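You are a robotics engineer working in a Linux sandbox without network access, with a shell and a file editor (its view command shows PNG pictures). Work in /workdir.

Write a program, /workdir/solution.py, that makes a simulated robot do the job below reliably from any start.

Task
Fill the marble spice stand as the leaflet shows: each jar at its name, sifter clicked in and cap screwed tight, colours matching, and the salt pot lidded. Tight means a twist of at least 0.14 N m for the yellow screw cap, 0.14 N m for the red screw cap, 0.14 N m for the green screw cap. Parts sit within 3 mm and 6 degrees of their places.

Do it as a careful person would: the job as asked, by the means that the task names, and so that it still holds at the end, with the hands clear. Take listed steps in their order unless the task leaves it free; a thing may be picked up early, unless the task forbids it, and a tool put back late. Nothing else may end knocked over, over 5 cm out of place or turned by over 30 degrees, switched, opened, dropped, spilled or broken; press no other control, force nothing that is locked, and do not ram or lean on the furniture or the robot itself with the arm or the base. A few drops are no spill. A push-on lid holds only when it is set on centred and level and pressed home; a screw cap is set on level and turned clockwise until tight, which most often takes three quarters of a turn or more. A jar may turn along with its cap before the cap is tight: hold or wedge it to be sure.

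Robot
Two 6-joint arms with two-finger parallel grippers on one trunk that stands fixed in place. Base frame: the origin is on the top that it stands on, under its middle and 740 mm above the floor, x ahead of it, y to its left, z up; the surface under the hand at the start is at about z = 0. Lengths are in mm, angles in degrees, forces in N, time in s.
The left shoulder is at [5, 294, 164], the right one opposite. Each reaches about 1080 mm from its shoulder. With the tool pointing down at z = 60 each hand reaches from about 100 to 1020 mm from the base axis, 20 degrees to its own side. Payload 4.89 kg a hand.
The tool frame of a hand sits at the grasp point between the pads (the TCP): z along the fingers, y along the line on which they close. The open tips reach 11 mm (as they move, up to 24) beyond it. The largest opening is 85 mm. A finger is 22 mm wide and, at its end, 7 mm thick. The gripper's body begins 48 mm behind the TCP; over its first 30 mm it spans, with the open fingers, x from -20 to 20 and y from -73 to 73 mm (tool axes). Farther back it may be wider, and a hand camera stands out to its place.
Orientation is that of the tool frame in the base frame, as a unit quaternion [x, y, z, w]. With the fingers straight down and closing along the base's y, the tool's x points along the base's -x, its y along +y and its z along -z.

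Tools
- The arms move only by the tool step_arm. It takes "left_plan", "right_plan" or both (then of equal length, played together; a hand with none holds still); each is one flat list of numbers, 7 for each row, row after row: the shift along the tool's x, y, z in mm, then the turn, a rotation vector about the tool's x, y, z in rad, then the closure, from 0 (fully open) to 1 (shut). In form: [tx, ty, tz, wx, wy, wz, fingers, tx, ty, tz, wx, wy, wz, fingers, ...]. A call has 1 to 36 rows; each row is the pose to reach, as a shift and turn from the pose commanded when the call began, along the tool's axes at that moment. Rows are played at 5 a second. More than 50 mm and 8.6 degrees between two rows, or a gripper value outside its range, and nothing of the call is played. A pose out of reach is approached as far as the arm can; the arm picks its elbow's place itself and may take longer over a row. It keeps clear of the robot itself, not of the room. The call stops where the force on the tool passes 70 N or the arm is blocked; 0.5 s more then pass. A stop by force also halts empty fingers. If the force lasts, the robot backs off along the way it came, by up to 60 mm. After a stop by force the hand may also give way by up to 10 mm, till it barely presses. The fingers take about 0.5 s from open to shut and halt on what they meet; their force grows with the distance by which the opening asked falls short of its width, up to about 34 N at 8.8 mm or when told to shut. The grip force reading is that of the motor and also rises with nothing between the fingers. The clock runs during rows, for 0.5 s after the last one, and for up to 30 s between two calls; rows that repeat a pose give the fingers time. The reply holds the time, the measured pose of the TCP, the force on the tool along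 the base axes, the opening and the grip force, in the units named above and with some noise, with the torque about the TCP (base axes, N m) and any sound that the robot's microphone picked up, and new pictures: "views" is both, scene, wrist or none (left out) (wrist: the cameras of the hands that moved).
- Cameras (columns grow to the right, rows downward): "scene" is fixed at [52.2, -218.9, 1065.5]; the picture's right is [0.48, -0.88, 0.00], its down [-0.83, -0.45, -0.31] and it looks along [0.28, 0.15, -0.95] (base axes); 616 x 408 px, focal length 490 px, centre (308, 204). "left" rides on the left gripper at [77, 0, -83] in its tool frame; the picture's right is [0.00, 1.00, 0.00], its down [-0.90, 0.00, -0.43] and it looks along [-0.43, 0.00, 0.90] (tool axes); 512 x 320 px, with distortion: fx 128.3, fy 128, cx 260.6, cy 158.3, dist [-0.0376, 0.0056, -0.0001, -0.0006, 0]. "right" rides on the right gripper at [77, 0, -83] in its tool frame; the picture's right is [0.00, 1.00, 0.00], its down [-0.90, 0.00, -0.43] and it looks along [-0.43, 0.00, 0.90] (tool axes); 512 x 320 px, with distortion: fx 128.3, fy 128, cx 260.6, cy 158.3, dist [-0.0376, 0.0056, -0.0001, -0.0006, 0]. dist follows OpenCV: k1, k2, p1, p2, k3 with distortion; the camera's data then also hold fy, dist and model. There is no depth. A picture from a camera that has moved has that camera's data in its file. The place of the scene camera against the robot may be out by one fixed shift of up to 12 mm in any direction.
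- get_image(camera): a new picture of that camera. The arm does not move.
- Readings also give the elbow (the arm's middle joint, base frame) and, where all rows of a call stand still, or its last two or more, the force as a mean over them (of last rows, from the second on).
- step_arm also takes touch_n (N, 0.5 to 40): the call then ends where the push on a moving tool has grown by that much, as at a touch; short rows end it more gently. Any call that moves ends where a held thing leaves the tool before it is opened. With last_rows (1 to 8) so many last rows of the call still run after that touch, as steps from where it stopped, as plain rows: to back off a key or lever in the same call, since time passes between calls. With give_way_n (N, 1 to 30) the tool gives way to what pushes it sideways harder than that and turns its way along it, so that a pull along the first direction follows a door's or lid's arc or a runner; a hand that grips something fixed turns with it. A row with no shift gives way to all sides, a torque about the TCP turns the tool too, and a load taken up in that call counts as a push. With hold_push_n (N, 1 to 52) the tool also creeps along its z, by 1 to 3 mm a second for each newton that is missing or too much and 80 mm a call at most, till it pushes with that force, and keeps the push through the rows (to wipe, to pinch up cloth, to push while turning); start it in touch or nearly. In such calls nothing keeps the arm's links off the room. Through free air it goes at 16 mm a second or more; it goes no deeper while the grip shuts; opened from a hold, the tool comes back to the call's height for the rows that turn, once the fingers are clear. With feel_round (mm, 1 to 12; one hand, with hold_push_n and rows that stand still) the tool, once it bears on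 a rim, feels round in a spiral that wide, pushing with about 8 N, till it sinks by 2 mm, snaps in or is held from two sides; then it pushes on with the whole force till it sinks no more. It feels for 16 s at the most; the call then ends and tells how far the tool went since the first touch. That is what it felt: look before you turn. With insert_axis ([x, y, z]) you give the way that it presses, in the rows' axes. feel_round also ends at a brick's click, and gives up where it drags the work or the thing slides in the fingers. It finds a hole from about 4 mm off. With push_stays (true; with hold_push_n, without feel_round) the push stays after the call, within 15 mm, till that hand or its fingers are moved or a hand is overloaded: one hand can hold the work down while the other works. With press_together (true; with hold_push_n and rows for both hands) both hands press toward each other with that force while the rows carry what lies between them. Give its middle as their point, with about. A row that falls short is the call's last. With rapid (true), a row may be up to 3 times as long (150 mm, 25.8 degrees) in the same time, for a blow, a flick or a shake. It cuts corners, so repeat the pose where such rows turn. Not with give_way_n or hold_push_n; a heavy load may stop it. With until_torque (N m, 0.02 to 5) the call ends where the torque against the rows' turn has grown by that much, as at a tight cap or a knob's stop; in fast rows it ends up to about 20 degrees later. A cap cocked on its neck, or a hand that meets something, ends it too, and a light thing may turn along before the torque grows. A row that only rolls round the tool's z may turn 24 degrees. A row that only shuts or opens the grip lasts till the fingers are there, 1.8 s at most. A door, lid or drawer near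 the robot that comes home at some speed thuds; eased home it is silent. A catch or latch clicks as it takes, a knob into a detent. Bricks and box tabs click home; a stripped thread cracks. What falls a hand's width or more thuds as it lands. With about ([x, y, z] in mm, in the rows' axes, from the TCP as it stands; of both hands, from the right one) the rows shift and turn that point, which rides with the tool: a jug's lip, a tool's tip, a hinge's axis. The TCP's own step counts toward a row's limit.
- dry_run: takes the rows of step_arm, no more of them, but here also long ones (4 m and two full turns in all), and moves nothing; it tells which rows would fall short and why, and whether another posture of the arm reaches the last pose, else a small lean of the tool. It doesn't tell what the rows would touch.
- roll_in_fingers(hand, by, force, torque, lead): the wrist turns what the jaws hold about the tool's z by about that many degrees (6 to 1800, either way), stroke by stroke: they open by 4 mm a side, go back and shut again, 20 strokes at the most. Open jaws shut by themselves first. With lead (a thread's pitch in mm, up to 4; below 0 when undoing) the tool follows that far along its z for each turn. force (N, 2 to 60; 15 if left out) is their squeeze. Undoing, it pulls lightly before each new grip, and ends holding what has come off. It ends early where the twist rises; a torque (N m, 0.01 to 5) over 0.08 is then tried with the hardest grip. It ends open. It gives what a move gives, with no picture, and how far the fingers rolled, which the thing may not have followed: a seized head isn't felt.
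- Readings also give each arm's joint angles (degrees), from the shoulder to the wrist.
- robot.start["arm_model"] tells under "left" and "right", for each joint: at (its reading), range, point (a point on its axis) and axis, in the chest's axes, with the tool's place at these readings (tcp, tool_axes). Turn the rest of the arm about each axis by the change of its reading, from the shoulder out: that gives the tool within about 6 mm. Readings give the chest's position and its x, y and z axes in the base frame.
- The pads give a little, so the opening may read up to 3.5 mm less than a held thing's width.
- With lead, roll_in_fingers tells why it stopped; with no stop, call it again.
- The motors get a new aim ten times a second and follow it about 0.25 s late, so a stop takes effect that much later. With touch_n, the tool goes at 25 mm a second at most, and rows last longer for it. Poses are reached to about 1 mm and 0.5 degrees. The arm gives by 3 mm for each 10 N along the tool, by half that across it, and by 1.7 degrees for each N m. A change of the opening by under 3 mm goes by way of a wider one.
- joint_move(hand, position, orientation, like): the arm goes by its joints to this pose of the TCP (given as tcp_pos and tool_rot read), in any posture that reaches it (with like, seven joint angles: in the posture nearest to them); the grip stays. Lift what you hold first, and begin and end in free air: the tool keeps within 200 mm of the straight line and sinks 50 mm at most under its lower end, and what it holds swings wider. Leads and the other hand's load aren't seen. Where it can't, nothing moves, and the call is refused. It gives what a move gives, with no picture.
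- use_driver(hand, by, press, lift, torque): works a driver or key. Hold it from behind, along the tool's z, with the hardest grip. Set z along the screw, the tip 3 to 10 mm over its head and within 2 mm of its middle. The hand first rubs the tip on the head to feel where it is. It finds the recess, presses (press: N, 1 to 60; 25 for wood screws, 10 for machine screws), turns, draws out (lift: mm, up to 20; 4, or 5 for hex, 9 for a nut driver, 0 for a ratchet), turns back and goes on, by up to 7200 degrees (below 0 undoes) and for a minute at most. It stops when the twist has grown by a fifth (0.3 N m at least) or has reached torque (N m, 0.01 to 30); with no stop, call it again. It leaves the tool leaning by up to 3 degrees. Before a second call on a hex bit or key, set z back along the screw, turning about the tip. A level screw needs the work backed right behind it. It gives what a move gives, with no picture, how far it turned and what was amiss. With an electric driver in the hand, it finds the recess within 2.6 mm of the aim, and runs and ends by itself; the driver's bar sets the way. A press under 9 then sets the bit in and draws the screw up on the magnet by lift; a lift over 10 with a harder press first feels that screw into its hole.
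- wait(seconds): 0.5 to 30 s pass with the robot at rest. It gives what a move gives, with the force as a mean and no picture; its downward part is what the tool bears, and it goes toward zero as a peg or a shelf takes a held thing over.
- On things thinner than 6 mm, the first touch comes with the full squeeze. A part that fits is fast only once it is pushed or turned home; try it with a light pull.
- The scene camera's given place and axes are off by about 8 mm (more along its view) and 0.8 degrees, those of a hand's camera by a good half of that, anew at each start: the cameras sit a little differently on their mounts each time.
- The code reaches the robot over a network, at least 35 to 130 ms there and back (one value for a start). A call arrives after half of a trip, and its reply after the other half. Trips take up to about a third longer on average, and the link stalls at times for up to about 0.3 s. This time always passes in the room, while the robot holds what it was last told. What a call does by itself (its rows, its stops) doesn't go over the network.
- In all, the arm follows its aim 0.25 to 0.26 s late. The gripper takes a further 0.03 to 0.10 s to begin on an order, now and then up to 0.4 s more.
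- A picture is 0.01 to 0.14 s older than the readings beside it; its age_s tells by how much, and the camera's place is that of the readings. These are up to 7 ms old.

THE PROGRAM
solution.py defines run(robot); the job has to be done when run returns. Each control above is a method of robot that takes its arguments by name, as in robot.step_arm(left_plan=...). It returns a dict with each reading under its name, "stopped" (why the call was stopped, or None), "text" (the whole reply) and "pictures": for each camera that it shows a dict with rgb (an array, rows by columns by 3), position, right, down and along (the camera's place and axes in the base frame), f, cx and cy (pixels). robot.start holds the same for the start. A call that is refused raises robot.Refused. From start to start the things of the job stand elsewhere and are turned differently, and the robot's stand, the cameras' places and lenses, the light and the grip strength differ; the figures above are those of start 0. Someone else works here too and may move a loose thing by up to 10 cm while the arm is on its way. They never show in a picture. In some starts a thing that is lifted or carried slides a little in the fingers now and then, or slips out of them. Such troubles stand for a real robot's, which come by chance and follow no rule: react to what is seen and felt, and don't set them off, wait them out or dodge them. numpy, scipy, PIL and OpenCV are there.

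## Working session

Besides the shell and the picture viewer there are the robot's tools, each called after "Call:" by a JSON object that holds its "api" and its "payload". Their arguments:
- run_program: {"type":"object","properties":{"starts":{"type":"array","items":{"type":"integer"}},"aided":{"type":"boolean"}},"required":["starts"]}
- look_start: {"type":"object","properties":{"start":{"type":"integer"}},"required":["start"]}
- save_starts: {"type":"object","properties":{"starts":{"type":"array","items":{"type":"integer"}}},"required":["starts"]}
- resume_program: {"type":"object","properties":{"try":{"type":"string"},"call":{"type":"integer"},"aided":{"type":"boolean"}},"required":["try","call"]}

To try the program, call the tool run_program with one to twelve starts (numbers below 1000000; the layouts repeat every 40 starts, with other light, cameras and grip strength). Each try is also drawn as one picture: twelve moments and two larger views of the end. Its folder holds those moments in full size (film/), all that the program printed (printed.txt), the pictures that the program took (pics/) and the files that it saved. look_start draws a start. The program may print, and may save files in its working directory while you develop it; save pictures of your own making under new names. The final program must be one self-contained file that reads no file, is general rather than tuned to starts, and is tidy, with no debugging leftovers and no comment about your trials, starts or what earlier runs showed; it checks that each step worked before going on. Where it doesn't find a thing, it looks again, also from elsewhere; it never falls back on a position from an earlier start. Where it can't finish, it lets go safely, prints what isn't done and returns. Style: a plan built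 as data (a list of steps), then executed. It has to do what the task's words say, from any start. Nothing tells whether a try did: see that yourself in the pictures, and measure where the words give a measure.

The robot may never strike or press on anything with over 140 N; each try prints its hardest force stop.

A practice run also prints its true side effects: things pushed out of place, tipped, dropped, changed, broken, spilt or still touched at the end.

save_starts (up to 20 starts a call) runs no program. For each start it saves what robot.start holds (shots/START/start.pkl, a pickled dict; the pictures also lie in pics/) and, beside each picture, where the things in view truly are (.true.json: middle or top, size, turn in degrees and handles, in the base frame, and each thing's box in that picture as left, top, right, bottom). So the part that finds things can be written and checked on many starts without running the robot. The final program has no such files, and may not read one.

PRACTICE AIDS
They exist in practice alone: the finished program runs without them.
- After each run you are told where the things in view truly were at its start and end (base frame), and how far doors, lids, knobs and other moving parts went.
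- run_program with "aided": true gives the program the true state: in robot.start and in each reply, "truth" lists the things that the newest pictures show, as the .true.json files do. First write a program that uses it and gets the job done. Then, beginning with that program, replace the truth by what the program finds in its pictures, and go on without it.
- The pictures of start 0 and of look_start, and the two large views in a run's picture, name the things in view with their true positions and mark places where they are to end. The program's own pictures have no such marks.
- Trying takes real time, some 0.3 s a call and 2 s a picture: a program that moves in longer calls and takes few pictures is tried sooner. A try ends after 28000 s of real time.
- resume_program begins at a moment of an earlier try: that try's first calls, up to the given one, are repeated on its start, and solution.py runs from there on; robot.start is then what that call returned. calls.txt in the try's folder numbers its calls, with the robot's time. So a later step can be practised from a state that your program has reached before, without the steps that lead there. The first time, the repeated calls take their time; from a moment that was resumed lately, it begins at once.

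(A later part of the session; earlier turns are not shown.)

```bash
cd /workdir && cat src/80_skills.py src/90_plan.py src/60_find.py
```

```text
# ------------------------------------------------------------------------------- fitting the parts

def look_at_seat(hand, part, yaw):
    """Look straight down on the part's seat, following the stand if it has been moved."""
    room = hand.room
    for _ in range(3):
        seat = apply(room.seat(part), Z * part.height * part.fitted)
        point = np.r_[seat[:2], max(seat[2] + 10, STAND_TOP)]
        yaw_here = wrapped(yaw - hand.bearing_of(point))
        view = look_at([hand], point, Vantage(yaw_here + 180, 20, CRUISE + 10, yaw_here),
                       ['stand', part, *room.stack(part)])
        if view and track_stand([view], room):
            return view
        find_stand(hand)
    raise Trouble('the stand does not show as it should')


def note_play(view, room, vessel):
    """Measure how a jar or pot sits in its pocket; tells whether it shows there."""
    pose, agreed = track_part(view, room, vessel, room.seat(vessel))
    play = room.play[vessel.pocket] @ inverse(room.seat(vessel)) @ pose
    if agreed < 0.35 or np.linalg.norm(play[:3, 3]) > 3:
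        return False
    room.play[vessel.pocket] = make_pose(play[:3, 3])
    room.place_stand(room.stand)
    return True


def set_on(rig, part, lead_in, resting):
    """Fetch the part and lower it onto its seat; gives the hand, which still holds it.

    The part meets its guide lead_in above the seat, and must sink to resting above it or lower.
    """
    room, hand = rig.room, fetch(rig, part)
    for _ in range(3):
        pose = seat_pose(hand, part, hand.grip, hand.hold)
        if pose is None:
            break
        view = look_at_seat(hand, part, yaw_of(pose))
        check_hold(hand, view)
        if len(room.stack(part)) == 1:
            note_play(view, room, room.stack(part)[0])
        pose = seat_pose(hand, part, hand.grip, hand.hold)
        if pose is None:
            break
        hand.travel(hand.raised(pose, max(CRUISE, part.kind.seat + lead_in + 15)))
        hover = shifted(pose, Z * (lead_in + 5))
        if not hand.feel(hover):
            hand.settle(hover)
            touched = hand.feel(shifted(pose, Z * -3), 7, shift=3)
            if touched and hand.pose[2, 3] - pose[2, 3] > resting:
                hand.play([hand.pose], hold_push_n=10, feel_round=3)
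            if touched and hand.pose[2, 3] - pose[2, 3] <= resting:
                return hand
        hand.withdraw()
    raise Trouble(f'the {part.name} does not go onto its seat')


def press(hand, part, force):
    """Press on the part with shut fingers; gives how far it then stands proud of its seat."""
    top = apply(hand.room.seat(part), Z * (part.height + tip_reach(0)))
    pose = make_pose(top, pointing_down(yaw_of(hand.pose)))
    hand.slide(shifted(pose, Z * 14))
    hand.set_fingers(0)
    hand.settle(shifted(pose, Z * 14))
    hand.feel(shifted(pose, Z * (-3 - force / 3)), force, shift=2)
    proud = hand.pose[2, 3] - pose[2, 3]
    hand.withdraw()
    return proud


def stand_in_pocket(rig, part):
    hand = set_on(rig, part, lead_in=STAND_TOP - part.kind.seat, resting=3)
    release(hand)
    hand.withdraw()
    part.fitted = True
    part.fitted = note_play(look_at_seat(hand, part, yaw_of(hand.pose)), rig.room, part)
    if not part.fitted:
        raise Trouble(f'the {part.name} does not show in its pocket')


def click_in(rig, part):
    hand = set_on(rig, part, lead_in=7, resting=4.5)
    release(hand)
    if abs(press(hand, part, 15)) > 1:
        raise Trouble(f'the {part.name} has not clicked in')


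def screw_tight(rig, part):
    hand = set_on(rig, part, lead_in=15, resting=7)
    reply = rig.call('roll_in_fingers', hand=hand.side, by=900, force=25, torque=TIGHT, lead=3)
    hand.load, hand.opening = None, hand.width
    if 'torque' not in str(reply['stopped']) or abs(press(hand, part, 6)) > 1.5:
        raise Trouble(f'the {part.name} is not tight')


def press_home(rig, part):
    hand = set_on(rig, part, lead_in=8, resting=7)
    release(hand)
    if abs(press(hand, part, 30)) > 1:
        raise Trouble(f'the {part.name} is not home')


def recover(rig):
    """Bring both hands, empty, back to cruising height."""
    for hand in rig.hands:
        part = hand.load
        if part and hand.width > hand.grip.width - 6:
            hand.withdraw()
            set_down(hand)
        else:
            if part:
                part.pose = make_pose(hand.pose[:3, 3] * [1, 1, 0])
            hand.load = None
            if hand.opening == 0 and hand.width > 2:
                hand.set_fingers(hand.width + 14)
            if hand.underside(hand.pose) < CRUISE - 5:
                hand.withdraw(15)


# ------------------------------------------------------------------------------------- the plan

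Step = namedtuple('Step', 'skill part')

TIGHT = 0.25            # N m
ATTEMPTS = 6
PLAN = [
    Step(stand_in_pocket, 'turmeric jar'),
    Step(stand_in_pocket, 'paprika jar'),
    Step(stand_in_pocket, 'parsley jar'),
    Step(click_in, 'yellow sifter'),
    Step(click_in, 'red sifter'),
    Step(click_in, 'green sifter'),
    Step(screw_tight, 'yellow cap'),
    Step(screw_tight, 'red cap'),
    Step(screw_tight, 'green cap'),
    Step(stand_in_pocket, 'salt pot'),
    Step(press_home, 'salt pot lid'),
]


def carry_out(rig, step):
    part = rig.room.parts[step.part]
    for _ in range(ATTEMPTS):
        try:
            step.skill(rig, part)
        except Trouble as trouble:
            print(f'{step.part}: {trouble}')
            recover(rig)
        else:
            part.fitted, part.pose = True, rig.room.seat(part)
            return
    raise Trouble(f'giving up on the {step.part}')


def run(robot):
    rig = Rig(robot)
    try:
        get_bearings(rig)
        for step in PLAN:
            carry_out(rig, step)
    except Trouble as trouble:
        print(trouble)
    undone = [step.part for step in PLAN if not rig.room.parts[step.part].fitted]
    print(f'Not done: {", ".join(undone)}' if undone else 'The spice stand is filled.')
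# --------------------------------------------------------------------------------- finding things

Match = namedtuple('Match', 'score part pose flat')
# A vantage puts the camera at a bearing and radius from the thing to be seen, with the hand at a
# height and yaw.  Bearing and yaw count from the direction in which the arm reaches out.
Vantage = namedtuple('Vantage', 'bearing radius height yaw')

CLOSE_BY = [Vantage(90, 100, CRUISE, 0), Vantage(-90, 100, CRUISE, 0), Vantage(180, 80, CRUISE, 0)]
ALL_ROUND = [Vantage(120, 90, CRUISE, -60), Vantage(180, 120, 200, 0), Vantage(240, 90, CRUISE, 60)]
FROM_AFAR = [Vantage(120, 140, 220, -45), Vantage(180, 100, 240, 0), Vantage(240, 140, 220, 45)]
# Place, yaw and pitch of the left tool for a survey of the counter; the right one mirrors them.
SURVEY = [((390, 170, 250), 0, 0), ((420, 290, 260), 0, 22), ((390, 400, 250), 0, 0),
          ((300, 300, 260), -60, -20), ((330, 130, 230), -10, -35)]
OUTSKIRTS = [((470, 480, 230), 20, 10), ((400, 560, 230), 60, 0), ((440, 60, 230), -20, 20),
             ((200, 150, 230), -80, 0), ((120, 170, 250), -110, 0)]
GOOD_MATCH, GOOD_SUPPORT = 0.36, 0.5


def best_of(matches):
    return max(matches, key=lambda match: match.score, default=None)


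def measure(views, room, part, guess):
    """The part's exact pose near guess: flat on counter or board if that fits, else as it is."""
    obstacles, shape = room.obstacles([part]), partial(part_edges, part)
    top = Z * part.kind.pieces[-1 if part.kind is not LID else 1].top

    def fit(pose, flat, reaches):
        pose = fit_edges(views, shape, pose, (0, 1, 5) if flat else range(6), obstacles, reaches)
        return Match(np.mean(support(views, shape, pose, obstacles) or [0]), part, pose, flat)

    best = fit(guess, False, (4, 3, 2, 2, 1.5, 1.5))
    if tilt_of(best.pose) < 60:
        place, axes = apply(best.pose, top) * [1, 1, 0], level(best.pose)[:3, :3]
        flat = best_of(fit(make_pose(place + Z * z, axes), True, (4, 3, 2, 1.5))
                       for z in (0, BOARD_TOP))
        best = best_of([best, fit(flat.pose, False, (2, 2, 1.5, 1.5))])
        on_edge = -1 < room.beside_boards(place[None])[0] < part.kind.pieces[0].radius - 3
        if flat.score > best.score - (0.0 if on_edge else 0.12) or tilt_of(best.pose) < 4:
            best = flat
    rivals = [p for p in room.parts.values() if p.kind is part.kind]
    alike = {p: likeness(views, part_sketch(p), best.pose[None])[0] for p in rivals}
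    return best._replace(score=best.score * alike[part] * (alike[part] == max(alike.values())))


def candidates(views, room, part, near=None):
    """Matches for the part wherever one of its clues shows."""
    obstacles, sketch, matches = room.obstacles([part]), part_sketch(part), []
    for clue in clues(part):
        for spot in spots(views, clue, obstacles, near):
            shown = best_views(views, spot, obstacles, 5)
            if len(shown) >= 2:
                pose, score = evolve(shown, sketch, resting_poses(part, clue, spot),
                                     (4, 4, 4, 8, 8, 8), Z * clue.anchor)
                if score > 0.3:
                    matches.append(measure(shown, room, part, pose))
    return matches


def adopt(match):
    match.part.pose, match.part.flat = match.pose, match.flat


def place_parts(views, room, parts):
    """Give each of the parts its best match whose place is not taken by a better one."""
    for part in parts:
        part.pose = None
    matches = [match for part in parts for match in candidates(views, room, part)]
    for match in sorted(matches, key=lambda match: -match.score):
        middle = apply(match.pose, Z * match.part.height / 2)
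        if (match.part.pose is None and match.score > GOOD_MATCH / 2
                and room.obstacles().gaps(np.r_[middle, 8][None])[0] > 0):
            adopt(match)


def hands_by_nearness(rig, point):
    return sorted(rig.hands, key=lambda hand: np.linalg.norm(point - SHOULDER * MIRROR[hand.side]))


def look_at(hands, point, vantage, without=()):
    """A view of point from as near to the vantage as one of the hands can get, or None."""
    def cost(option):
        rank, swerve, farther, yaw, pitch = option
        return 3 * rank + abs(swerve) / 35 + farther / 50 + abs(yaw) / 60 + abs(pitch) / 25

    room = hands[0].room
    obstacles = room.obstacles([hand.load for hand in hands])
    in_between = room.obstacles([*without, *(hand.load for hand in hands)])
    around = point + ring(6) * 25
    options = itertools.product(range(len(hands)), (0, 35, -35, 70, -70), (0, 50, 110),
                                (0, 40, -40, 80, -80, 120, -120, 180), (0, 20, -20, 45))
    for rank, swerve, farther, yaw, pitch in sorted(options, key=cost):
        hand = hands[rank]
        ahead = hand.bearing_of(point)
        eye = point + turn(Z, ahead + vantage.bearing + swerve) @ X * (vantage.radius + farther)
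        axes = pointing_down(ahead + vantage.yaw + yaw, pitch)
        pose = hand.raised(make_pose((eye - axes @ CAMERA) * [1, 1, 0], axes), vantage.height)
        posture = hand.posture_at(pose)
        if (hand.clear([posture], obstacles, 8)
                and Outlook(hand, pose, posture).sees(around, in_between).mean() > 0.8
                and hand.route(pose)):
            hand.travel(pose)
            return View(hand)
    return None


def look_over(hands, point, vantages, without=()):
    views = (look_at(hands, point, vantage, without) for vantage in vantages)
    return [view for view in views if view]


def survey(rig, stations):
    views = []
    for hand in rig.hands:
        side = -MIRROR[hand.side][1]
        for place, yaw, pitch in stations:
            pose = make_pose(np.array(place) * [1, side, 1], pointing_down(yaw * side, pitch))
            if hand.route(pose):
                hand.travel(pose)
                views.append(View(hand))
    return views


def place_furniture(views, room):
    room.leaflet, _ = search_level(views, leaflet_sketch(), range(420, 600, 12),
                                   range(-220, 260, 15))
    room.dish, _ = search_level(views, slab_sketch(DISH_HALF, 15, 'blue'), range(500, 700, 12),
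                                range(300, 760, 12))
    room.left_wall = search_left_wall(views)
    for side, half in BOARD_HALVES.items():
        ys = -MIRROR[side][1] * np.arange(120, 520, 20)
        room.boards[side], _ = search_level(views, slab_sketch(half, BOARD_TOP, 'light'),
                                            range(200, 460, 20), ys, range(-24, 25, 12))


def get_bearings(rig):
    """Survey the counter, calibrate both cameras on the stand and find the parts."""
    room = rig.room
    for hand in rig.hands:
        hand.slide(shifted(hand.pose, Z * max(340 - hand.pose[2, 3], 0)))
        hand.slide(shifted(hand.pose, X * min(400 - hand.pose[0, 3], 0)))
    for _ in range(4):
        views = survey(rig, SURVEY)
        place_furniture(views, room)
        room.stand, _ = search_stand(views)
        obstacles = room.obstacles(['stand'])
        for hand in rig.hands:
            views += look_over([hand], apply(room.stand, Z * STAND_TOP), ALL_ROUND, ['stand'])
            own = [view for view in views if view.side == hand.side]
            room.stand = calibrate(hand, own, room.stand, obstacles)
        if min(support(views, stand_edges, room.stand, obstacles), default=0) > GOOD_SUPPORT:
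            place_furniture(views, room)
            place_parts(views, room, room.parts.values())
            return
        for hand in rig.hands:
            hand.mount[:] = 0
    raise Trouble('the stand is not to be found')


def inspect(rig, part):
    """Look the part over from close by; tells whether it is now known well enough to be gripped."""
    before = part.middle
    views = look_over(hands_by_nearness(rig, before), before, CLOSE_BY, [part])
    if len(views) < 2:
        return False
    match = best_of([measure(views, rig.room, part, part.pose),
                     *candidates(views, rig.room, part, before)])
    if match.score < GOOD_MATCH:
        return False
    adopt(match)
    agreed = support(views, partial(part_edges, part), part.pose, rig.room.obstacles([part]))
    return np.linalg.norm(part.middle - before) < 30 and min(agreed) > 0.4


def search_around(rig, part):
    if part.pose is not None:
        views = look_over(hands_by_nearness(rig, part.middle), part.middle, FROM_AFAR, [part])
        match = best_of(candidates(views, rig.room, part))
        if match and match.score > GOOD_MATCH / 2:
            adopt(match)


def search_everywhere(rig, part):
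    views = survey(rig, SURVEY + OUTSKIRTS)
    place_furniture(views, rig.room)
    if not track_stand(views, rig.room):
        rig.room.place_stand(search_stand(views)[0])
    place_parts(views, rig.room, [p for p in rig.room.parts.values() if not p.fitted])


def find(rig, part):
    """Make sure of the part's pose, searching ever wider if it is not where it was."""
    for search in (None, search_around, search_everywhere):
        if search:
            search(rig, part)
        if part.pose is not None and any(inspect(rig, part) for _ in range(2)):
            return
    raise Trouble(f'the {part.name} is not to be found')


def track_stand(views, room, reaches=(4, 3, 2, 1.5, 1.5)):
    """Refine the stand's pose; tells whether the views show it about where it was."""
    obstacles = room.obstacles(['stand'])
    pose = fit_edges(views, stand_edges, room.stand, (0, 1, 5), obstacles, reaches)
    seen = np.mean(support(views, stand_edges, pose, obstacles) or [0]) > GOOD_SUPPORT
    if seen:
        room.place_stand(pose)
    return seen


def find_stand(hand):
    room = hand.room
    for _ in range(3):
        views = look_over([hand], apply(room.stand, Z * STAND_TOP), FROM_AFAR, ['stand'])
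        room.place_stand(search_stand(views)[0])
        if track_stand(views, room, (8, 6, 4, 3, 2, 1.5, 1.5)):
            return
    raise Trouble('the stand is not to be found')


def track_part(view, room, part, pose, without=()):
    """The pose shifted over the counter till it fits the view, and the support for it there."""
    obstacles, shape = room.obstacles([part, *without]), partial(part_edges, part)
    upright = tilt_of(pose) < 1
    pose = fit_edges([view], shape, pose, (0, 1, 5) if upright else (0, 1, 2), obstacles,
                     (4, 3, 2, 1.5))
    return pose, np.mean(support([view], shape, pose, obstacles) or [0])
```

```bash
cd /workdir && cat src/40_view.py src/50_search.py src/55_edges.py
```

```text
# ---------------------------------------------------------------------------------------- views

CAMERA = np.array([77.0, 0.0, -83.0])
CAMERA_AXES = np.array([[0, -0.903, -0.43], [1, 0, 0], [0, -0.43, 0.903]])

# For each paint: the hues at which it sets in, is full, begins to fade and is gone, and the
# saturations at which it sets in and is full.
PAINTS = {'yellow': ((39, 44, 62, 72), (0.12, 0.3)), 'ochre': ((24, 30, 47, 54), (0.45, 0.62)),
          'red': ((-24, -12, 14, 20), (0.12, 0.35)), 'green': ((55, 70, 150, 170), (0.08, 0.25)),
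          'blue': ((195, 208, 232, 250), (0.1, 0.3)), 'brown': ((6, 15, 31, 36), (0.06, 0.2))}


def ramp(values, low, high):
    return np.clip((values - low) / (high - low), 0, 1)


def grid(xs, ys, z):
    return np.stack(np.meshgrid(xs, ys, [z], indexing='ij'), axis=-1)[:, :, 0].astype(float)


def pick_up(image, pixels):
    """The values of an image at an array of pixels with two leading axes."""
    return cv2.remap(image, pixels.astype(np.float32), None, cv2.INTER_LINEAR)


def hand_solids(width):
    """Fingers, knuckles and palm in the tool's frame, as far as they block the hand's camera."""
    tip, solids = tip_reach(width), [box((-38, -45, -150), (38, 45, -62))]
    for side in (1, -1):
        mirror = np.diag([1.0, side, 1.0, 1.0])
        solids += [box((-11.5, width / 2, tip - 40), (11.5, width / 2 + 8, tip + 0.5), mirror),
                   box((-15, width / 2 + 2, tip - 58), (15, width / 2 + 24, tip - 34), mirror),
                   box((-20, width / 2, -90), (20, 54 + width / 4, tip - 52), mirror),
                   box((-20, 8 + width / 5, -90), (20, 50, tip - 66), mirror)]
    return solids


class Outlook:
    """Where things show to a hand's camera when the tool is at a given pose."""

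    def __init__(self, hand, tool, posture):
        picture = hand.rig.robot.start['pictures'][hand.side]
        self.rows, self.columns = picture['rgb'].shape[:2]
        self.lens = picture['f'], picture['fy'], picture['cx'], picture['cy'], picture['dist']
        self.tool, self.mount = tool, hand.mount
        self.nominal = tool @ make_pose(CAMERA, CAMERA_AXES)
        self.arms = np.vstack([posture.post, posture.housing, posture.forearm,
                               BASES[hand.other.side]])
        self.fingers = [Solid(tool @ s.pose, s.half, False) for s in hand_solids(hand.width)]
        load = hand.load.solids(tool @ hand.hold) if hand.load else []
        self.in_front = Solids(self.fingers + load)

    def camera(self, mount=None):
        return self.nominal @ small_pose(self.mount if mount is None else mount)

    @property
    def eye(self):
        return self.camera()[:3, 3]

    def pixels(self, points, mount=None):
        """Columns and rows at which points show; far outside the picture if they do not."""
        local = apply(inverse(self.camera(mount)), points)
        depth = np.maximum(local[..., 2], np.hypot(local[..., 0], local[..., 1]) / 3.2 + 1e-6)
        x, y = local[..., 0] / depth, local[..., 1] / depth
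        fx, fy, cx, cy, (k1, k2, p1, p2, _) = self.lens
        r2 = x * x + y * y
        scale = 1 + k1 * r2 + k2 * r2 * r2
        return np.stack([fx * (x * scale + 2 * p1 * x * y + p2 * (r2 + 2 * x * x)) + cx,
                         fy * (y * scale + 2 * p2 * x * y + p1 * (r2 + 2 * y * y)) + cy], axis=-1)

    def sees(self, points, obstacles=None):
        """Whether points lie in the picture with nothing that is known in front of them."""
        pixels, eye = self.pixels(points), self.eye
        seen = np.all((pixels > 3) & (pixels < [self.columns - 4, self.rows - 4]), axis=1)
        seen[seen] = ~self.in_front.hide(eye, points[seen])
        rays, balls = points[seen] - eye, self.arms[:, :3] - eye
        along = unit(rays) @ balls.T
        missed = (balls ** 2).sum(axis=1) - along ** 2 > self.arms[:, 3] ** 2
        reach = np.linalg.norm(rays, axis=1, keepdims=True)
        seen[seen] = (missed | (along < 0) | (along > reach)).all(axis=1)
        if obstacles is not None:
            seen[seen] = ~obstacles.hide(eye, points[seen])
        return seen


class View(Outlook):
    """A new picture from a hand's camera."""

    def __init__(self, hand):
        picture = hand.rig.call('get_image', camera=hand.side)['pictures'][hand.side]
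        super().__init__(hand, hand.pose, hand.posture)
        axes = Rotation.from_matrix(np.c_[picture['right'], picture['down'], picture['along']])
        self.nominal[:3, :3] = axes.as_matrix()
        self.arms = np.vstack([self.arms, hand.other.posture.links, hand.other.posture.palm])
        self.side, self.rgb, self.layers = hand.side, np.asarray(picture['rgb'], np.float32), {}

    def of_load(self):
        """The same view, with the load as a thing to look at rather than as a hindrance."""
        view = copy.copy(self)
        view.in_front = Solids(self.fingers)
        vars(view).pop('unblocked', None)
        return view

    @cached_property
    def unblocked(self):
        """An image that is 1 where the robot does not block the view."""
        rows, columns = self.rows, self.columns
        fx, fy, cx, cy, distortion = self.lens
        pixels = grid(np.arange(3.5, columns, 8), np.arange(3.5, rows, 8), 0)
        rays = cv2.undistortPoints(pixels[..., :2].reshape(-1, 1, 2),
                                   np.array([[fx, 0, cx], [0, fy, cy], [0, 0, 1]]), distortion)
        rays = unit(np.c_[rays[:, 0], np.ones(len(rays))])
        seen = self.sees(apply(self.camera(), rays * 900)).reshape(pixels.shape[:2]).T
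        return ramp(cv2.resize(seen.astype(np.float32), (columns, rows)), 0.5, 1)

    @cached_property
    def hsv(self):
        """Hue, saturation and value, scaled so that the counter is a grey of value 1."""
        counter = grid(range(60, 441, 20), range(-480, 481, 20), 0).reshape(-1, 3)
        counter = counter[self.sees(counter)]
        colours = pick_up(self.rgb, self.pixels(counter)[None])[0] if len(counter) else []
        greys = [c + 1 for c in colours if np.ptp(c) < 0.28 * c.max()] or [np.full(3, 80.0)]
        cast = np.median([c / c.mean() for c in greys], axis=0)
        grey = cast * np.median(np.mean(greys, axis=1))
        hue, saturation, value = cv2.split(cv2.cvtColor((self.rgb / grey).astype(np.float32),
                                                        cv2.COLOR_RGB2HSV))
        return (hue + 60) % 360 - 60, saturation, value

    def layer(self, paint):
        """An image of how much each pixel looks like this paint, from 0 to 1.

        White is lighter than the counter as a whole, pale is lighter than what lies around it.
        """
        if paint not in self.layers:
            hue, saturation, value = self.hsv
            if paint == 'white':
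                layer = ramp(value * (1 - saturation), 1.0, 1.7) * ramp(saturation, 0.35, 0.2)
            elif paint == 'light':
                layer = np.log(np.clip(value, 0.6, 1.8)) * (1 - self.layer('white'))
            elif paint == 'pale':
                pale = cv2.GaussianBlur(value * (1 - saturation), (0, 0), 0.6)
                ground = cv2.blur(cv2.morphologyEx(pale, cv2.MORPH_OPEN, np.ones((23, 23))), (9, 9))
                layer = ramp(pale / (ground + 0.25), 1.05, 1.6) * ramp(saturation, 0.4, 0.22)
            else:
                hues, saturations = PAINTS[paint]
                layer = (ramp(hue, *hues[:2]) * ramp(hue, hues[3], hues[2])
                         * ramp(saturation, *saturations) * ramp(saturation * value, 0.08, 0.22))
            self.layers[paint] = layer.astype(np.float32)
        return self.layers[paint]


# ----------------------------------------------------------------------- rough poses from colours

# A patch is a set of surface points with their normals and the gain for each paint seen on them.
# A sketch is a list of patches, and the corners of a body with the gains for paints just around it.
Patch = namedtuple('Patch', 'points normals gains')
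Sketch = namedtuple('Sketch', 'patches corners around')
# A clue is a spot or ring of paint at one of some heights; anchor is its place on the part's axis
# and tilts holds pairs of a tilt that goes with it and the step by which to try headings.
Clue = namedtuple('Clue', 'paint heights radius anchor tilts')


def patch(faces, **gains):
    """A patch from pairs of points and their normals."""
    faces = [np.broadcast_arrays(np.reshape(points, (-1, 3)), normals) for points, normals in faces]
    return Patch(*map(np.vstack, zip(*faces)), gains)


def jar_sketch(part):
    def faces(heights):
        return [(grid([22], (-11, 0, 11), z) @ turn(Z, angle).T, turn(Z, angle) @ X)
                for z in heights for angle in (0, 90, 180, 270)]

    white, coloured = {'pale': 0.3, part.paint: -0.2}, {part.paint: 0.3, 'pale': -0.15}
    neck = [(ring(8) * 18 + Z * 80, ring(8)), (ring(10) * 17 + Z * 88, Z)]
    ends = [(ring(4) * 14, -Z), (ring(4, 0.5) * 26 + Z * 62, Z)]
    return Sketch([patch(neck, **white), patch(faces((40, 51)), **white),
                   patch(faces((59,)), **coloured),
                   patch(faces((12, 29, 67)) + ends, **coloured)],
                  part.corners()[::2], {part.paint: -0.3, 'pale': -0.15})


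def part_sketch(part):
    if part.kind is JAR:
        return jar_sketch(part)
    piece = max(part.kind.pieces, key=lambda p: p.radius)
    rim = ring(12) * (piece.radius - 2.5)
    ends = rim if part.kind is POT else np.vstack([rim, ring(6) * piece.radius * 0.65])
    faces = [(ends + Z * piece.top, Z), (ends + Z * piece.bottom, -Z)]
    faces += [(ring(10) * p.radius + Z * z, ring(10))
              for p in part.kind.pieces for z in np.arange(p.bottom + 5, p.top - 3, 11)]
    return Sketch([patch(faces, **{part.paint: 1})], part.corners(), {part.paint: -1})


def stand_sketch():
    frame = [(grid(np.linspace(-145, 145, 9), [32], STAND_TOP), Z),
             (grid(np.linspace(-148, 148, 5), (-30, -10, 12), STAND_TOP), Z)]
    strips = [patch([(grid((x - 14, x, x + 14), [STRIP_Y], STAND_TOP), Z)], **{colour: 0.1})
              for colour, x in POCKETS.items()]
    pockets = patch([(grid(list(POCKETS.values()), (-8, 8), STAND_TOP), Z)], white=-0.2)
    corners = np.array(list(itertools.product((-160, 160), (-45, 45), (0, STAND_TOP))), float)
    return Sketch([patch(frame, white=0.8), pockets] + strips, corners, {'white': -0.5})


def leaflet_sketch():
    lean, half = turn(Y, LEAFLET_LEAN), LEAFLET_WIDTH / 2
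    across = np.linspace(-1, 1, 11) * (half - 12)

    def face(ys, heights):
        return [(grid([0], ys, z) @ lean.T, lean @ -X) for z in heights]

    return Sketch([patch(face(across, [9]), white=0.5),
                   patch(face((half - 8, 8 - half), (20, 50, 80)), white=0.5),
                   patch([(grid([-12], across, 0), Z)], white=-0.5),
                   patch(face((half + 14, -half - 14), (10, 30, 50)), white=-0.5)], None, {})


def slab_sketch(half, height, paint):
    outline = ring(40) / np.abs(ring(40)).max(axis=1, keepdims=True)
    return Sketch([patch([(outline * (half - side * inset) + Z * height, Z) for inset in (4, 12)],
                         **{paint: side}) for side in (1, -1)], None, {})


def likeness(views, sketch, poses):
    """How well each of the poses makes the sketch agree with the views; 1 is a full match."""
    axes, origins = poses[:, :3, :3].transpose(0, 2, 1), poses[:, None, :3, 3]
    sums = np.zeros((2, len(sketch.patches) + 1, len(poses)))

    def add(index, view, pixels, weights, gains):
        weights = weights * pick_up(view.unblocked, pixels)
        values = sum(gain * pick_up(view.layer(paint), pixels) for paint, gain in gains.items())
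        sums[:, index] += (weights * values).mean(axis=1), weights.mean(axis=1)

    for view in views:
        nearness = (300 / np.linalg.norm(view.eye - origins, axis=2)) ** 2
        for index, (points, normals, gains) in enumerate(sketch.patches):
            points = points @ axes + origins
            facing = (unit(view.eye - points) * (normals @ axes)).sum(axis=2)
            add(index, view, view.pixels(points), ramp(facing, 0.1, 0.6) * nearness, gains)
        if sketch.around:
            corners, out = view.pixels(sketch.corners @ axes + origins), ring(14)[:, :2]
            outline = np.take_along_axis(corners, (corners @ out.T).argmax(axis=1)[..., None], 1)
            outline = outline + 2.0 * out
            between = [outline + share * (np.roll(outline, 1, axis=1) - outline)
                       for share in (0, 1 / 3, 2 / 3)]
            add(-1, view, np.hstack(between), nearness, sketch.around)
    return (sums[0] / (sums[1] + 0.02)).sum(axis=0)


def evolve(views, sketch, poses, spread, pivot=np.zeros(3), rounds=7):
    """Breed the best of the poses by ever smaller random changes; gives the pose and its score."""
    random = np.random.default_rng(0)
    poses = np.array(poses)
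    scores = likeness(views, sketch, poses)
    for size in np.geomspace(1, 0.2, rounds):
        best = np.argsort(-scores)[:10]
        changes = random.normal(size=(120, 6)) * spread * size
        steps = np.tile(np.eye(4), (len(changes), 1, 1))
        steps[:, :3, :3] = Rotation.from_rotvec(np.radians(changes[:, 3:])).as_matrix()
        steps[:, :3, 3] = changes[:, :3] + pivot - steps[:, :3, :3] @ pivot
        young = np.repeat(poses[best], len(changes) // len(best), axis=0) @ steps
        poses = np.concatenate([poses[best], young])
        scores = np.r_[scores[best], likeness(views, sketch, young)]
    return poses[scores.argmax()], scores.max()


def mosaic(views, points, image_of):
    """The mean over the views of an image's values at a grid of points."""
    total, weight = 0, 0.05
    for view in views:
        pixels = view.pixels(points)
        share = pick_up(view.unblocked, pixels) * (300 / np.linalg.norm(points - view.eye, axis=2)) ** 2
        total, weight = total + share * pick_up(image_of(view), pixels), weight + share
    return total / weight


def clues(part):
    """What gives the part away when it stands or leans, and when it lies."""
    standing, lying = ((0, 360), (20, 45)), ((90, 15), (68, 30))
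    if part.kind is JAR:
        return [Clue('pale', (88, 96), 17, 88, standing), Clue(part.paint, (35,), 0, 20, lying)]
    if part.kind is POT:
        return [Clue('blue', (55, 63), 20, 55, standing), Clue('blue', (30,), 0, 27, lying)]
    height = part.kind.grips[0].height
    return [Clue(part.paint, (height + 6,), 0, height, standing)]


def spots(views, clue, obstacles, near, count=6):
    """Places outside the obstacles where a spot or ring of the clue's paint stands out."""
    step = 4
    radii = np.hypot(*np.mgrid[-10:11, -10:11]) * step
    inner = np.exp(-((radii - clue.radius) / (4 if clue.radius else 14)) ** 2)
    outer = np.exp(-((radii - clue.radius) / (12 if clue.radius else 34)) ** 2)
    found = []
    for z in clue.heights:
        points = grid(range(-60, 680, step), range(-660, 700, step), z)
        contrast = cv2.filter2D(mosaic(views, points, lambda view: view.layer(clue.paint)), -1,
                                inner / inner.sum() - outer / outer.sum())
        peaks = (contrast == cv2.dilate(contrast, np.ones((9, 9)))) & (contrast > 0.05)
        found += zip(contrast[peaks], points[peaks])
    chosen = []
    for _, point in sorted(found, key=lambda spot: -spot[0]):
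        if (len(chosen) < count and obstacles.gaps(np.r_[point, 6][None])[0] > 0
                and (near is None or np.linalg.norm((point - near)[:2]) < 150)
                and all(np.linalg.norm((point - other)[:2]) > 25 for other in chosen)):
            chosen.append(point)
    return chosen


def resting_poses(part, clue, spot):
    """Poses in which the part might rest so that its clue shows at spot."""
    poses = []
    for tilt, step in clue.tilts:
        for yaw in range(0, 90, 15) if part.kind is JAR and tilt == 0 else range(0, 360, step):
            axes = turn(Z, yaw) @ turn(Y, tilt)
            pose = make_pose(spot - axes[:, 2] * clue.anchor, axes)
            pose = shifted(pose, Z * (BOARD_TOP / 2 - part.lowest(pose)))
            poses += [shifted(pose, shift) for shift in [0 * X, *ring(5) * (4 if clue.radius else 8)]]
    return poses


def best_views(views, point, obstacles, count):
    """The nearest of the views that show the surroundings of point."""
    around = point + np.vstack([ring(6) * 25, [Z * 25]])
    views = [view for view in views if view.sees(around, obstacles).mean() > 0.7]
    return sorted(views, key=lambda view: np.linalg.norm(view.eye - point))[:count]


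def search_stand(views):
    random = np.random.default_rng(0)
    sketch = stand_sketch()
    poses = np.array([make_pose((x, y, 0), turn(Z, yaw)) for x, y, yaw in
                      random.uniform((130, -280, 0), (480, 300, 180), (3000, 3))])
    found = []
    for pose in poses[np.argsort(-likeness(views, sketch, poses))[:4]]:
        for yaw in (0, 180):
            starts = [pose @ make_pose(X * x, turn(Z, yaw)) for x in range(-90, 91, 15)]
            found.append(evolve(views, sketch, starts, (14, 10, 0, 0, 0, 6)))
    return max(found, key=lambda match: match[1])


def search_level(views, sketch, xs, ys, yaws=(0,)):
    """The best pose for a thing that stands about square to the robot."""
    poses = [make_pose(point, turn(Z, yaw))
             for point in grid(xs, ys, 0).reshape(-1, 3) for yaw in yaws]
    return evolve(views, sketch, poses, (8, 8, 0, 0, 0, 4), rounds=9)


def search_left_wall(views):
    """Where the pale wall begins at the counter's left end."""
    ys = np.arange(540, 900, 5)
    white = np.median(mosaic(views, grid(range(150, 550, 20), ys, 0), lambda v: v.hsv[2]), axis=0)
    return ys[gaussian_filter1d(np.log(white + 0.1), 2, order=1).argmax()]


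# ------------------------------------------------------------------------- exact poses from edges

# An edge is a set of points with the direction that leads out of the shape; the cue weighs red,
# green and blue so that their sum drops on the way out.
Edges = namedtuple('Edges', 'points outward along cues')
Sighting = namedtuple('Sighting', 'view points pixels normals share')

CUES = {'yellow': (0.5, 0.5, -1), 'red': (1, -0.5, -0.5), 'green': (-0.5, 1, -0.5),
        'blue': (-0.7, -0.3, 1), 'brown': (1, 0, -1), 'white': (0.1, 0.2, 0.7),
        'light': (0.35, 0.35, 0.2)}
FAINTEST_EDGE = 3.0


def edges_of(points, outward, along, cue):
    return Edges(*np.broadcast_arrays(points, outward, along, np.array(CUES[cue], float)))


def joined(edges):
    return Edges(*map(np.vstack, zip(*edges)))


def rectangle_edges(middle, a, b, counts, cue):
    """The sides of the rectangle middle +- a +- b, without their ends."""
    return joined([edges_of(middle + side * out + np.linspace(-1, 1, count + 2)[1:-1, None] * along,
                            side * unit(out), unit(along), cue)
                   for along, out, count in ((a, b, counts[0]), (b, a, counts[1]))
                   for side in (1, -1)])


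def stand_edges(eye):
    top = Z * STAND_TOP
    return joined([rectangle_edges(top, X * STAND_HALF[0], Y * STAND_HALF[1], (36, 12), 'white')]
                  + [rectangle_edges(top + (x, STRIP_Y, 0), X * STRIP_HALF[0], Y * STRIP_HALF[1],
                                     (7, 2), colour) for colour, x in POCKETS.items()])


def drum_edges(eye, piece, cue):
    """The outline of a cylinder as seen from eye, and the rim of its top where that is lit."""
    out = ring(36)
    along, near = np.cross(Z, out), out @ eye > piece.radius
    edges = []
    for z, up in ((piece.top, 1), (piece.bottom, -1)):
        rim = out * piece.radius + Z * z
        if (eye[2] - z) * up < 0:
            edges.append(edges_of(rim[near], Z * up, along[near], cue))
        else:
            edges.append(edges_of(rim[~near], out[~near], along[~near], cue))
            if up > 0:
                edges.append(edges_of(rim[near], out[near], along[near], 'light'))
    spread = np.degrees(np.arccos(min(piece.radius / np.hypot(*eye[:2]), 1)))
    heights = np.arange(piece.bottom + 3, piece.top - 2, 4.0)[:, None]
    for angle in (spread, -spread) if spread > 25 else ():
        side = turn(Z, heading(eye) + angle) @ X
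        edges.append(edges_of(side * piece.radius + Z * heights, side, Z, cue))
    return joined(edges)


def jar_edges(eye):
    """The white neck and the white fields of the labels."""
    body, neck = JAR.pieces
    edges = [drum_edges(eye, neck, 'white')]
    if eye[2] > neck.top + 20:
        out = ring(24)
        edges.append(edges_of(out * NECK_BORE + Z * neck.top, -out, np.cross(Z, out), 'white'))
    for out in ring(4):
        middle = out * body.radius + Z * LABEL_HEIGHT
        if unit(eye - middle) @ out > 0.2:
            edges.append(rectangle_edges(middle, np.cross(Z, out) * LABEL_HALF[0],
                                         Z * LABEL_HALF[1], (12, 4), 'white'))
    edges = joined(edges)
    core = Solids([box((-20, -20, 0), (20, 20, body.top - 5)), rod(Z * 70, Z * 85, NECK_BORE - 1)])
    return Edges(*(field[~core.hide(eye, edges.points)] for field in edges))


def pot_edges(eye):
    """The rim of the pot; its glossy wall counts only where it is seen from the side."""
    wall, out = POT.pieces[0], ring(30)
    if unit(eye - Z * wall.top)[2] < 0.6:
        return drum_edges(eye, wall, 'blue')
    along, far = np.cross(Z, out), out @ eye < wall.radius
    rim, bore = out * wall.radius + Z * wall.top, out * POT_BORE + Z * wall.top
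    return joined([edges_of(rim, out, along, 'white'), edges_of(rim[far], out[far], along[far], 'blue'),
                   edges_of(bore[far], -out[far], along[far], 'white'),
                   edges_of(bore[~far], -out[~far], along[~far], 'blue')])


def part_edges(part, eye):
    if part.kind in (JAR, POT):
        return jar_edges(eye) if part.kind is JAR else pot_edges(eye)
    edges = []
    for piece in part.kind.pieces:
        outline = drum_edges(eye, piece, part.colour)
        others = [rod(Z * p.bottom, Z * p.top, p.radius) for p in part.kind.pieces if p != piece]
        if others:
            beside = outline.points + 1.5 * outline.outward
            lost = Solids(others).hide(eye, eye + 2 * (beside - eye))
            if piece.radius == max(p.radius for p in part.kind.pieces):
                lost &= outline.points[:, 2] != piece.top
                lost |= Solids(others).hide(eye, outline.points)
            outline = Edges(*(field[~lost] for field in outline))
        edges.append(outline)
    return joined(edges)


def sight(view, shape, pose, reach, obstacles):
    """Look for the edges of shape up to reach pixels beside where pose puts them."""
    edges = shape(apply(inverse(pose), view.eye))
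    seen = view.sees(apply(pose, edges.points), obstacles)
    points, outward, along, cues = (field[seen] for field in edges)
    if len(points) < 8:
        return None
    pixels, beside, ahead = (view.pixels(apply(pose, points + step)) for step in (0, outward, along))
    normals = unit(ahead - pixels) @ [[0, 1], [-1, 0]]
    normals *= np.sign(((beside - pixels) * normals).sum(axis=1, keepdims=True))
    offsets = np.arange(-reach - 2, reach + 2.01, 0.25)
    probes = (pixels[:, None] + offsets[:, None] * normals[:, None]).astype(np.float32)
    colours = cv2.remap(view.rgb, probes, None, cv2.INTER_CUBIC, borderMode=cv2.BORDER_REPLICATE)
    drop = -4 * gaussian_filter1d((colours * cues[:, None]).sum(axis=2), 2, axis=1, order=1)
    inner = drop[:, 8:-8]
    peaks = (inner >= drop[:, 7:-9]) & (inner > drop[:, 9:-7]) & (inner > FAINTEST_EDGE)
    best = (peaks * inner * (1 - 0.6 * (offsets[8:-8] / reach) ** 2)).argmax(axis=1) + 8
    found = peaks.any(axis=1)
    before, at, after = (drop[found, best[found] + i] for i in (-1, 0, 1))
    offset = offsets[best[found]] + 0.125 * (before - after) / (before - 2 * at + after)
    return Sighting(view, points[found], pixels[found] + offset[:, None] * normals[found],
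                    normals[found], 1 / len(points))


def misfit(sighting, pose, mount=None):
    pixels = sighting.view.pixels(apply(pose, sighting.points), mount)
    return ((pixels - sighting.pixels) * sighting.normals).sum(axis=1)


def support(views, shape, pose, obstacles):
    """For each view, the share of the visible edges that lie right where pose puts them."""
    sightings = [sight(view, shape, pose, 2.5, obstacles) for view in views]
    return [(np.abs(misfit(s, pose)) < 0.8).sum() * s.share for s in sightings if s]


def robust_step(residuals, prior, scale):
    """The parameters that make residuals small, heeding outliers little and prior lightly."""
    values = np.zeros(len(prior))
    start = residuals(values)
    slope = np.array([(residuals(step) - start) / 0.01 for step in 0.01 * np.eye(len(prior))]).T
    for _ in range(8):
        weighted = slope.T / (1 + ((start + slope @ values) / scale) ** 2)
        values = -np.linalg.solve(weighted @ slope + np.diag(prior), weighted @ start)
    return values


def fit_edges(views, shape, pose, free, obstacles=None, reaches=(4, 3, 2, 2, 1.5, 1.5)):
    """Move pose till the edges match; free lists the ways it may move, along its own axes."""
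    ways = np.eye(6)[list(free)]
    for reach in reaches:
        sightings = [s for s in (sight(v, shape, pose, reach, obstacles) for v in views) if s]
        if sum(len(s.points) for s in sightings) < 8:
            break
        pivot = make_pose(Z * np.vstack([s.points for s in sightings])[:, 2].mean())

        def moved(values):
            return pose @ pivot @ small_pose(values @ ways) @ inverse(pivot)

        pose = moved(robust_step(lambda v: np.concatenate([misfit(s, moved(v)) for s in sightings]),
                                 ways @ [1, 1, 1, 3, 3, 3] * reach ** 3 / 200, reach / 4))
    return pose


def calibrate(hand, views, stand, obstacles):
    """Find how the hand's camera sits on its mount, from views of the stand; gives the stand."""
    ways = np.eye(6)[[0, 1, 5]]
    for reach in (9, 7, 5, 4, 3, 2, 1.5, 1.5):
        sightings = [s for s in (sight(v, stand_edges, stand, reach, obstacles) for v in views) if s]
        step = robust_step(lambda v: np.concatenate(
            [misfit(s, stand @ small_pose(v[6:] @ ways), hand.mount + v[:6]) for s in sightings]),
            np.r_[np.full(3, 0.05), np.full(3, 2.0), np.full(3, 0.01)], reach / 5)
        hand.mount += step[:6]
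        stand = stand @ small_pose(step[6:] @ ways)
    return stand
```

```bash
cd /workdir && cat dev/feas.py dev/fake.py dev/data.py dev/load.py dev/ed.py dev/forty.sh dev/d1.py truth.py; ls runs
```

```text
exec(open('dev/data.py').read())
import json
def full_truth(s):
    T=truth(s)
    for k in RUNS:
        if k%40==s:
            T0=pickle.load(open(RUNS[k],'rb'))[9]['truth']; T={**T0,**T}
    return T
def fake_rig(s):
    st=pickle.load(open(f'shots/{s}/start.pkl','rb')); rig=Rig(Fake(st)); room=rig.room; T=full_truth(s); room_from_truth(room,T)
    for side,n in (('left','beige jar board'),('right','grey cap board')):
        room.boards[side]=make_pose((*T[n]['centre'][:2],0),turn(Z,T[n]['yaw']+90)) if n in T else make_pose((1320,330,0))
    W=[t['centre'] for f in glob.glob(f'shots/{s}/pics/*.true.json') for t in json.load(open(f))['things'] if t['name']=='whiting steak']
    y=np.mean(W,axis=0)[1] if W else room.boards['left'][1,3]+200
    y=max(420,20+50*round((y-20)/50)) if W else y
    room.dish=make_pose((616,y,0)); room.left_wall=y+165
    for p in room.parts.values():
        if p.pose is not None:
            p.flat=tilt_of(p.pose)<2.5
            L=pickle.load(open('dev/lying.pkl','rb'))
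            if (s,p.name) in L: p.pose=L[s,p.name]
            elif not p.flat:
                m=p.middle; b=room.beside_boards(np.array([m,m+X,m+Y])); d=np.array([b[1]-b[0],b[2]-b[0],0])
                R=turn(np.cross(Z,d)+1e-6*X,tilt_of(p.pose))@turn(Z,heading(p.pose[:3,0])); p.pose=make_pose(m-R[:,2]*p.height/2,R)
                p.pose=shifted(p.pose,-Z*min(p.lowest(p.pose),0))
    for h in rig.hands: rig.robot.put(h.side,make_pose((400,-300*MIRROR[h.side][1],340),pointing_down(0)))
    rig.reading.update(rig.robot.st)
    return rig
if __name__=='__main__':
  for s in [int(a) for a in sys.argv[1:]]:
    rig=fake_rig(s); room=rig.room; o=[]; t0=time.time()
    for step in PLAN:
        p=room.parts[step.part]; tag=p.name[:3]+p.kind.name[0]
        if p.pose is None: pass
        else:
            for _ in range(3):
                g=direct_grasp(rig,p)
                if g: break
                g=staging_grasp(rig,p)
                if not g: o.append(tag+' NOGRASP'); break
                P=rest_pose(g.hand,p,g.grip,g.hold)
                if P is None: P=rest_pose(g.hand,p,g.grip,g.hold,90)
                lean=180-tilt_of(g.hold)
                if lean>45 or p.kind.grips.index(g.grip): o.append(f'{tag}({g.hand.side[0]} t{tilt_of(p.pose):.0f} l{lean:.0f}'+' neck'*p.kind.grips.index(g.grip)+')')
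                p.pose=P@g.hold; p.flat=tilt_of(p.pose)<1
            else: o.append(tag+' NOSEAT')
        p.fitted=True; p.pose=room.seat(p)
    o and print(s,' '.join(o),f'{time.time()-t0:.0f}s',flush=True)
from truth import truth
NAMES={'turmeric jar':'square turmeric jar','paprika jar':'square paprika jar','parsley jar':'square parsley jar','yellow cap':'yellow screw cap','red cap':'red screw cap','green cap':'green screw cap'}
def room_from_truth(room,T):
    if 'marble spice stand' in T:
        t=T['marble spice stand']; room.stand=make_pose((*t['centre'][:2],0),turn(Z,t['yaw']))
    if 'spice stand leaflet' in T:
        t=T['spice stand leaflet']; R=turn(Z,t['yaw']+90); room.leaflet=make_pose(np.array([*t['centre'][:2],0])-96*R[:,0],R)
    for n,p in room.parts.items():
        t=T.get(NAMES.get(n,n))
        if t:
            R=turn(Z,t['yaw'])@turn(Y,t['tilt']); p.pose=make_pose(np.array(t['centre'])-R[:,2]*p.height/2,R)
class Fake:
    """kinematic stand-in for the robot"""
    class Refused(Exception): pass
    def __init__(s,st): s.start=st; s.st=dict(st); s.t=0; s.n=0
    def pose(s,h): return make_pose(s.st[h+'_tcp_pos'],Rotation.from_quat(s.st[h+'_tool_rot']).as_matrix())
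    def put(s,h,P):
        lo,hi=JOINT_LOW.copy(),JOINT_HIGH.copy(); JOINT_LOW[:]=lo-4; JOINT_HIGH[:]=hi+4; q=joints_for(h,P); JOINT_LOW[:]=lo; JOINT_HIGH[:]=hi
        assert q is not None
        s.st.update({h+'_tcp_pos':P[:3,3],h+'_tool_rot':Rotation.from_matrix(P[:3,:3]).as_quat(),h+'_joint angles':np.insert(q,2,0)})
    def step_arm(s,**k):
        for h in('left','right'):
            if h+'_plan' in k:
                R=np.array(k[h+'_plan']).reshape(-1,7); assert len(R)<=36
                P=[s.pose(h)]+[s.pose(h)@small_pose(np.r_[r[:3],np.degrees(r[3:6])]) for r in R]
                for a,b in zip(P,P[1:]):
                    d=difference(a,b); assert np.linalg.norm(d[:3])<50 and np.linalg.norm(d[3:])<8.6,d
                s.put(h,P[-1]); s.st[h+'_grip_width']=85*(1-R[-1,6]); s.t+=len(R)*.2+.6
        return {**s.st,'stopped':None}
    def get_image(s,camera):
        s.n+=1; p=dict(s.start['pictures'][camera]); R=s.pose(camera)[:3,:3]
        p.update(right=R@[0,1,0],down=R@[-.903,0,-.4297],along=R@[-.4297,0,.903]); return {**s.st,'pictures':{camera:p}}
exec(open('/workdir/dev/load.py').read()); exec(open('/workdir/dev/fake.py').read())
from mont import mont
RUNS={int(f.split('start')[1].split('/')[0]):f for f in sorted(glob.glob('/workdir/runs/01[13]_*/data.pkl'))}
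class Rep(Fake):
    def get_image(s,camera): return {'pictures':{camera:s.pic}}
def load(s,f=None):
    D=pickle.load(open(f or RUNS[s],'rb')); r=Rep({**D[0]['reading'],'pictures':{d['side']:d['pic'] for d in D}}); rig=Rig(r); V=[]
    for d in D:
        rig.reading.update(d['reading']); r.pic=d['pic']; h=getattr(rig,d['side']); h.load,h.hold=(rig.room.parts[d['load']],d['hold']) if d.get('load') else (None,None); v=View(h); v.d=d; v.tag=d['tag']; v.truth=d['truth']; V.append(v)
    return rig,V
def tr(v,name): return v.truth.get(NAMES.get(name,name))
def crop(v,p,r=40,z=3,draw=None):
    u=v.pixels(np.array(p,float)); M=np.array([[z,0,z*(r-u[0])],[0,z,z*(r-u[1])]])
    im=cv2.warpAffine(np.clip(v.rgb,0,255).astype(np.uint8),M,(int(2*r*z),int(2*r*z)),flags=cv2.INTER_CUBIC)
    for pts,c in draw or []:
        for q in pts: cv2.circle(im,tuple(int(x*8) for x in M@[*q,1]),8,c,-1,shift=3)
    return im
def loadc(s):
    rig,V=load(s); M=pickle.load(open('/workdir/dev/mounts.pkl','rb'))
    for h in rig.hands: h.mount[:]=M[s,h.side]
    return rig,V
def samp(v,P):
    m=v.pixels(P).astype(np.float32); return cv2.remap(v.rgb,m,None,cv2.INTER_CUBIC)
def tpose(v,n):
    r=Room(); room_from_truth(r,v.truth); return r.parts[n].pose
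def setup(s):
    rig,V=loadc(s); W=[v for v in V if v.tag=='survey']; room=rig.room; T=V[-1].truth
    room_from_truth(room,T); room.left_wall=search_left_wall(W)
    room.boards={side:make_pose((*T[n]['centre'][:2],0),turn(Z,T[n]['yaw']+90)) for side,n in (('left','beige jar board'),('right','grey cap board'))}
    return rig,V,W
import glob,sys,os,pickle,time
sys.path.insert(0,'/workdir')
for f in sorted(glob.glob('/workdir/src/*.py')): exec(compile(open(f).read(),f,'exec'))
np.set_printoptions(precision=2,suppress=True,linewidth=200)
def sub(p,*pairs):
    p='/workdir/src/'+p; s=open(p).read()
    for a,b in zip(pairs[::2],pairs[1::2]):
        assert s.count(a)==1,(p,a,s.count(a))
        s=s.replace(a,b)
    open(p,'w').write(s)
export OMP_NUM_THREADS=1 OPENBLAS_NUM_THREADS=1; python3 $1 $(seq 0 19) > /tmp/o1 2>&1 & python3 $1 $(seq 20 39) >/tmp/o2 2>&1; wait; cat /tmp/o1 /tmp/o2
import pickle,time
np.set_printoptions(precision=2,suppress=True,linewidth=200)
NAMES={'turmeric jar':'square turmeric jar','paprika jar':'square paprika jar','parsley jar':'square parsley jar','yellow cap':'yellow screw cap','red cap':'red screw cap','green cap':'green screw cap'}
def room_from_truth(room,T):
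    if 'marble spice stand' in T:
        t=T['marble spice stand']; room.stand=make_pose((*t['centre'][:2],0),turn(Z,t['yaw']))
    if 'spice stand leaflet' in T:
        t=T['spice stand leaflet']; R=turn(Z,t['yaw']+90); room.leaflet=make_pose(np.array([*t['centre'][:2],0])-96*R[:,0],R)
    for n,p in room.parts.items():
        t=T.get(NAMES.get(n,n))
        if t:
            R=turn(Z,t['yaw'])@turn(Y,t['tilt']); p.pose=make_pose(np.array(t['centre'])-R[:,2]*p.height/2,R)
SURVEY=[((390,170,250),0,0),((420,290,260),0,22),((390,400,250),0,0),((300,300,260),-60,-20),((330,130,230),-10,-35)]
def vantage(hand,point,distance,yaw0,aside=0):
    ob=hand.room.obstacles()
    for pitch in (0,15,-15,30,-30,45):
        for dy in (0,30,-30,60,-60,90,-90,135,-135,180):
            R=pointing_down(yaw0+dy,pitch); ax=R@np.array([-.43,0,.903])
            P=make_pose(point-distance*ax-R@CAMERA+R[:,1]*aside,R)
            p=hand.posture_at(P)
            if p and hand.clear([p],ob,12): return P
def run(robot):
    rig=Rig(robot); T={}; D=[]
    def up():
        for t in rig.reading.get('truth') or []: T[t['name']]=t
        room_from_truth(rig.room,T)
    def shot(hand,tag):
        v=View(hand); up()
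        D.append(dict(tag=tag,side=hand.side,reading={k:v for k,v in rig.reading.items() if k not in('pictures','arm_model','text','truth')},pic=rig.reading['pictures'][hand.side],truth=dict(T)))
    up()
    try:
        for hand in rig.hands:
            P=hand.pose; hand.slide(shifted(P,Z*max(340-P[2,3],0))); P=hand.pose; hand.slide(shifted(P,X*min(400-P[0,3],0)))
        for hand in rig.hands:
            m=-MIRROR[hand.side][1]
            for pos,yaw,pitch in SURVEY:
                hand.travel(make_pose(np.array(pos)*[1,m,1],pointing_down(yaw*m,pitch))); shot(hand,'survey')
            for d,yaw in ((190,-60),(280,0),(190,60)):
                P=vantage(hand,apply(rig.room.stand,Z*40),d,yaw)
                if P is not None: hand.travel(P); shot(hand,'stand')
            for p in rig.room.parts.values():
                if (p.kind in (JAR,POT))!=(hand.side=='left') or p.pose is None: continue
                yaw=heading(p.middle-SHOULDER*MIRROR[hand.side])
                for d,a in ((200,-45),(200,45),(150 if p.kind is not JAR else 170,0)):
                    P=vantage(hand,p.middle,d,yaw,a)
                    try:
                        if P is not None: hand.travel(P); shot(hand,p.name)
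                    except Trouble as e: print(p.name,e)
            hand.travel(make_pose((420,430*m,340),pointing_down(0)))
    except Trouble as e: print('ABORT',e)
    print('t',rig.reading['t'],len(D))
    pickle.dump(D,open('data.pkl','wb'))
import json,glob
def truth(s):
    T={}
    for f in glob.glob(f'/workdir/shots/{s}/pics/*.true.json'):
        for t in json.load(open(f))['things']:
            if t['name']=='whiting steak': continue
            T[t['name']]=t
    return T
002_start1
004_start0
005_start0
006_start0
007_start0
008_start0
009_start0
010_start27
011_start19
011_start2
011_start38
011_start6
012_start2
013_start14
013_start21
013_start26
013_start35
013_start37
013_start39
013_start43
013_start50
013_start55
013_start67
014_start27
```

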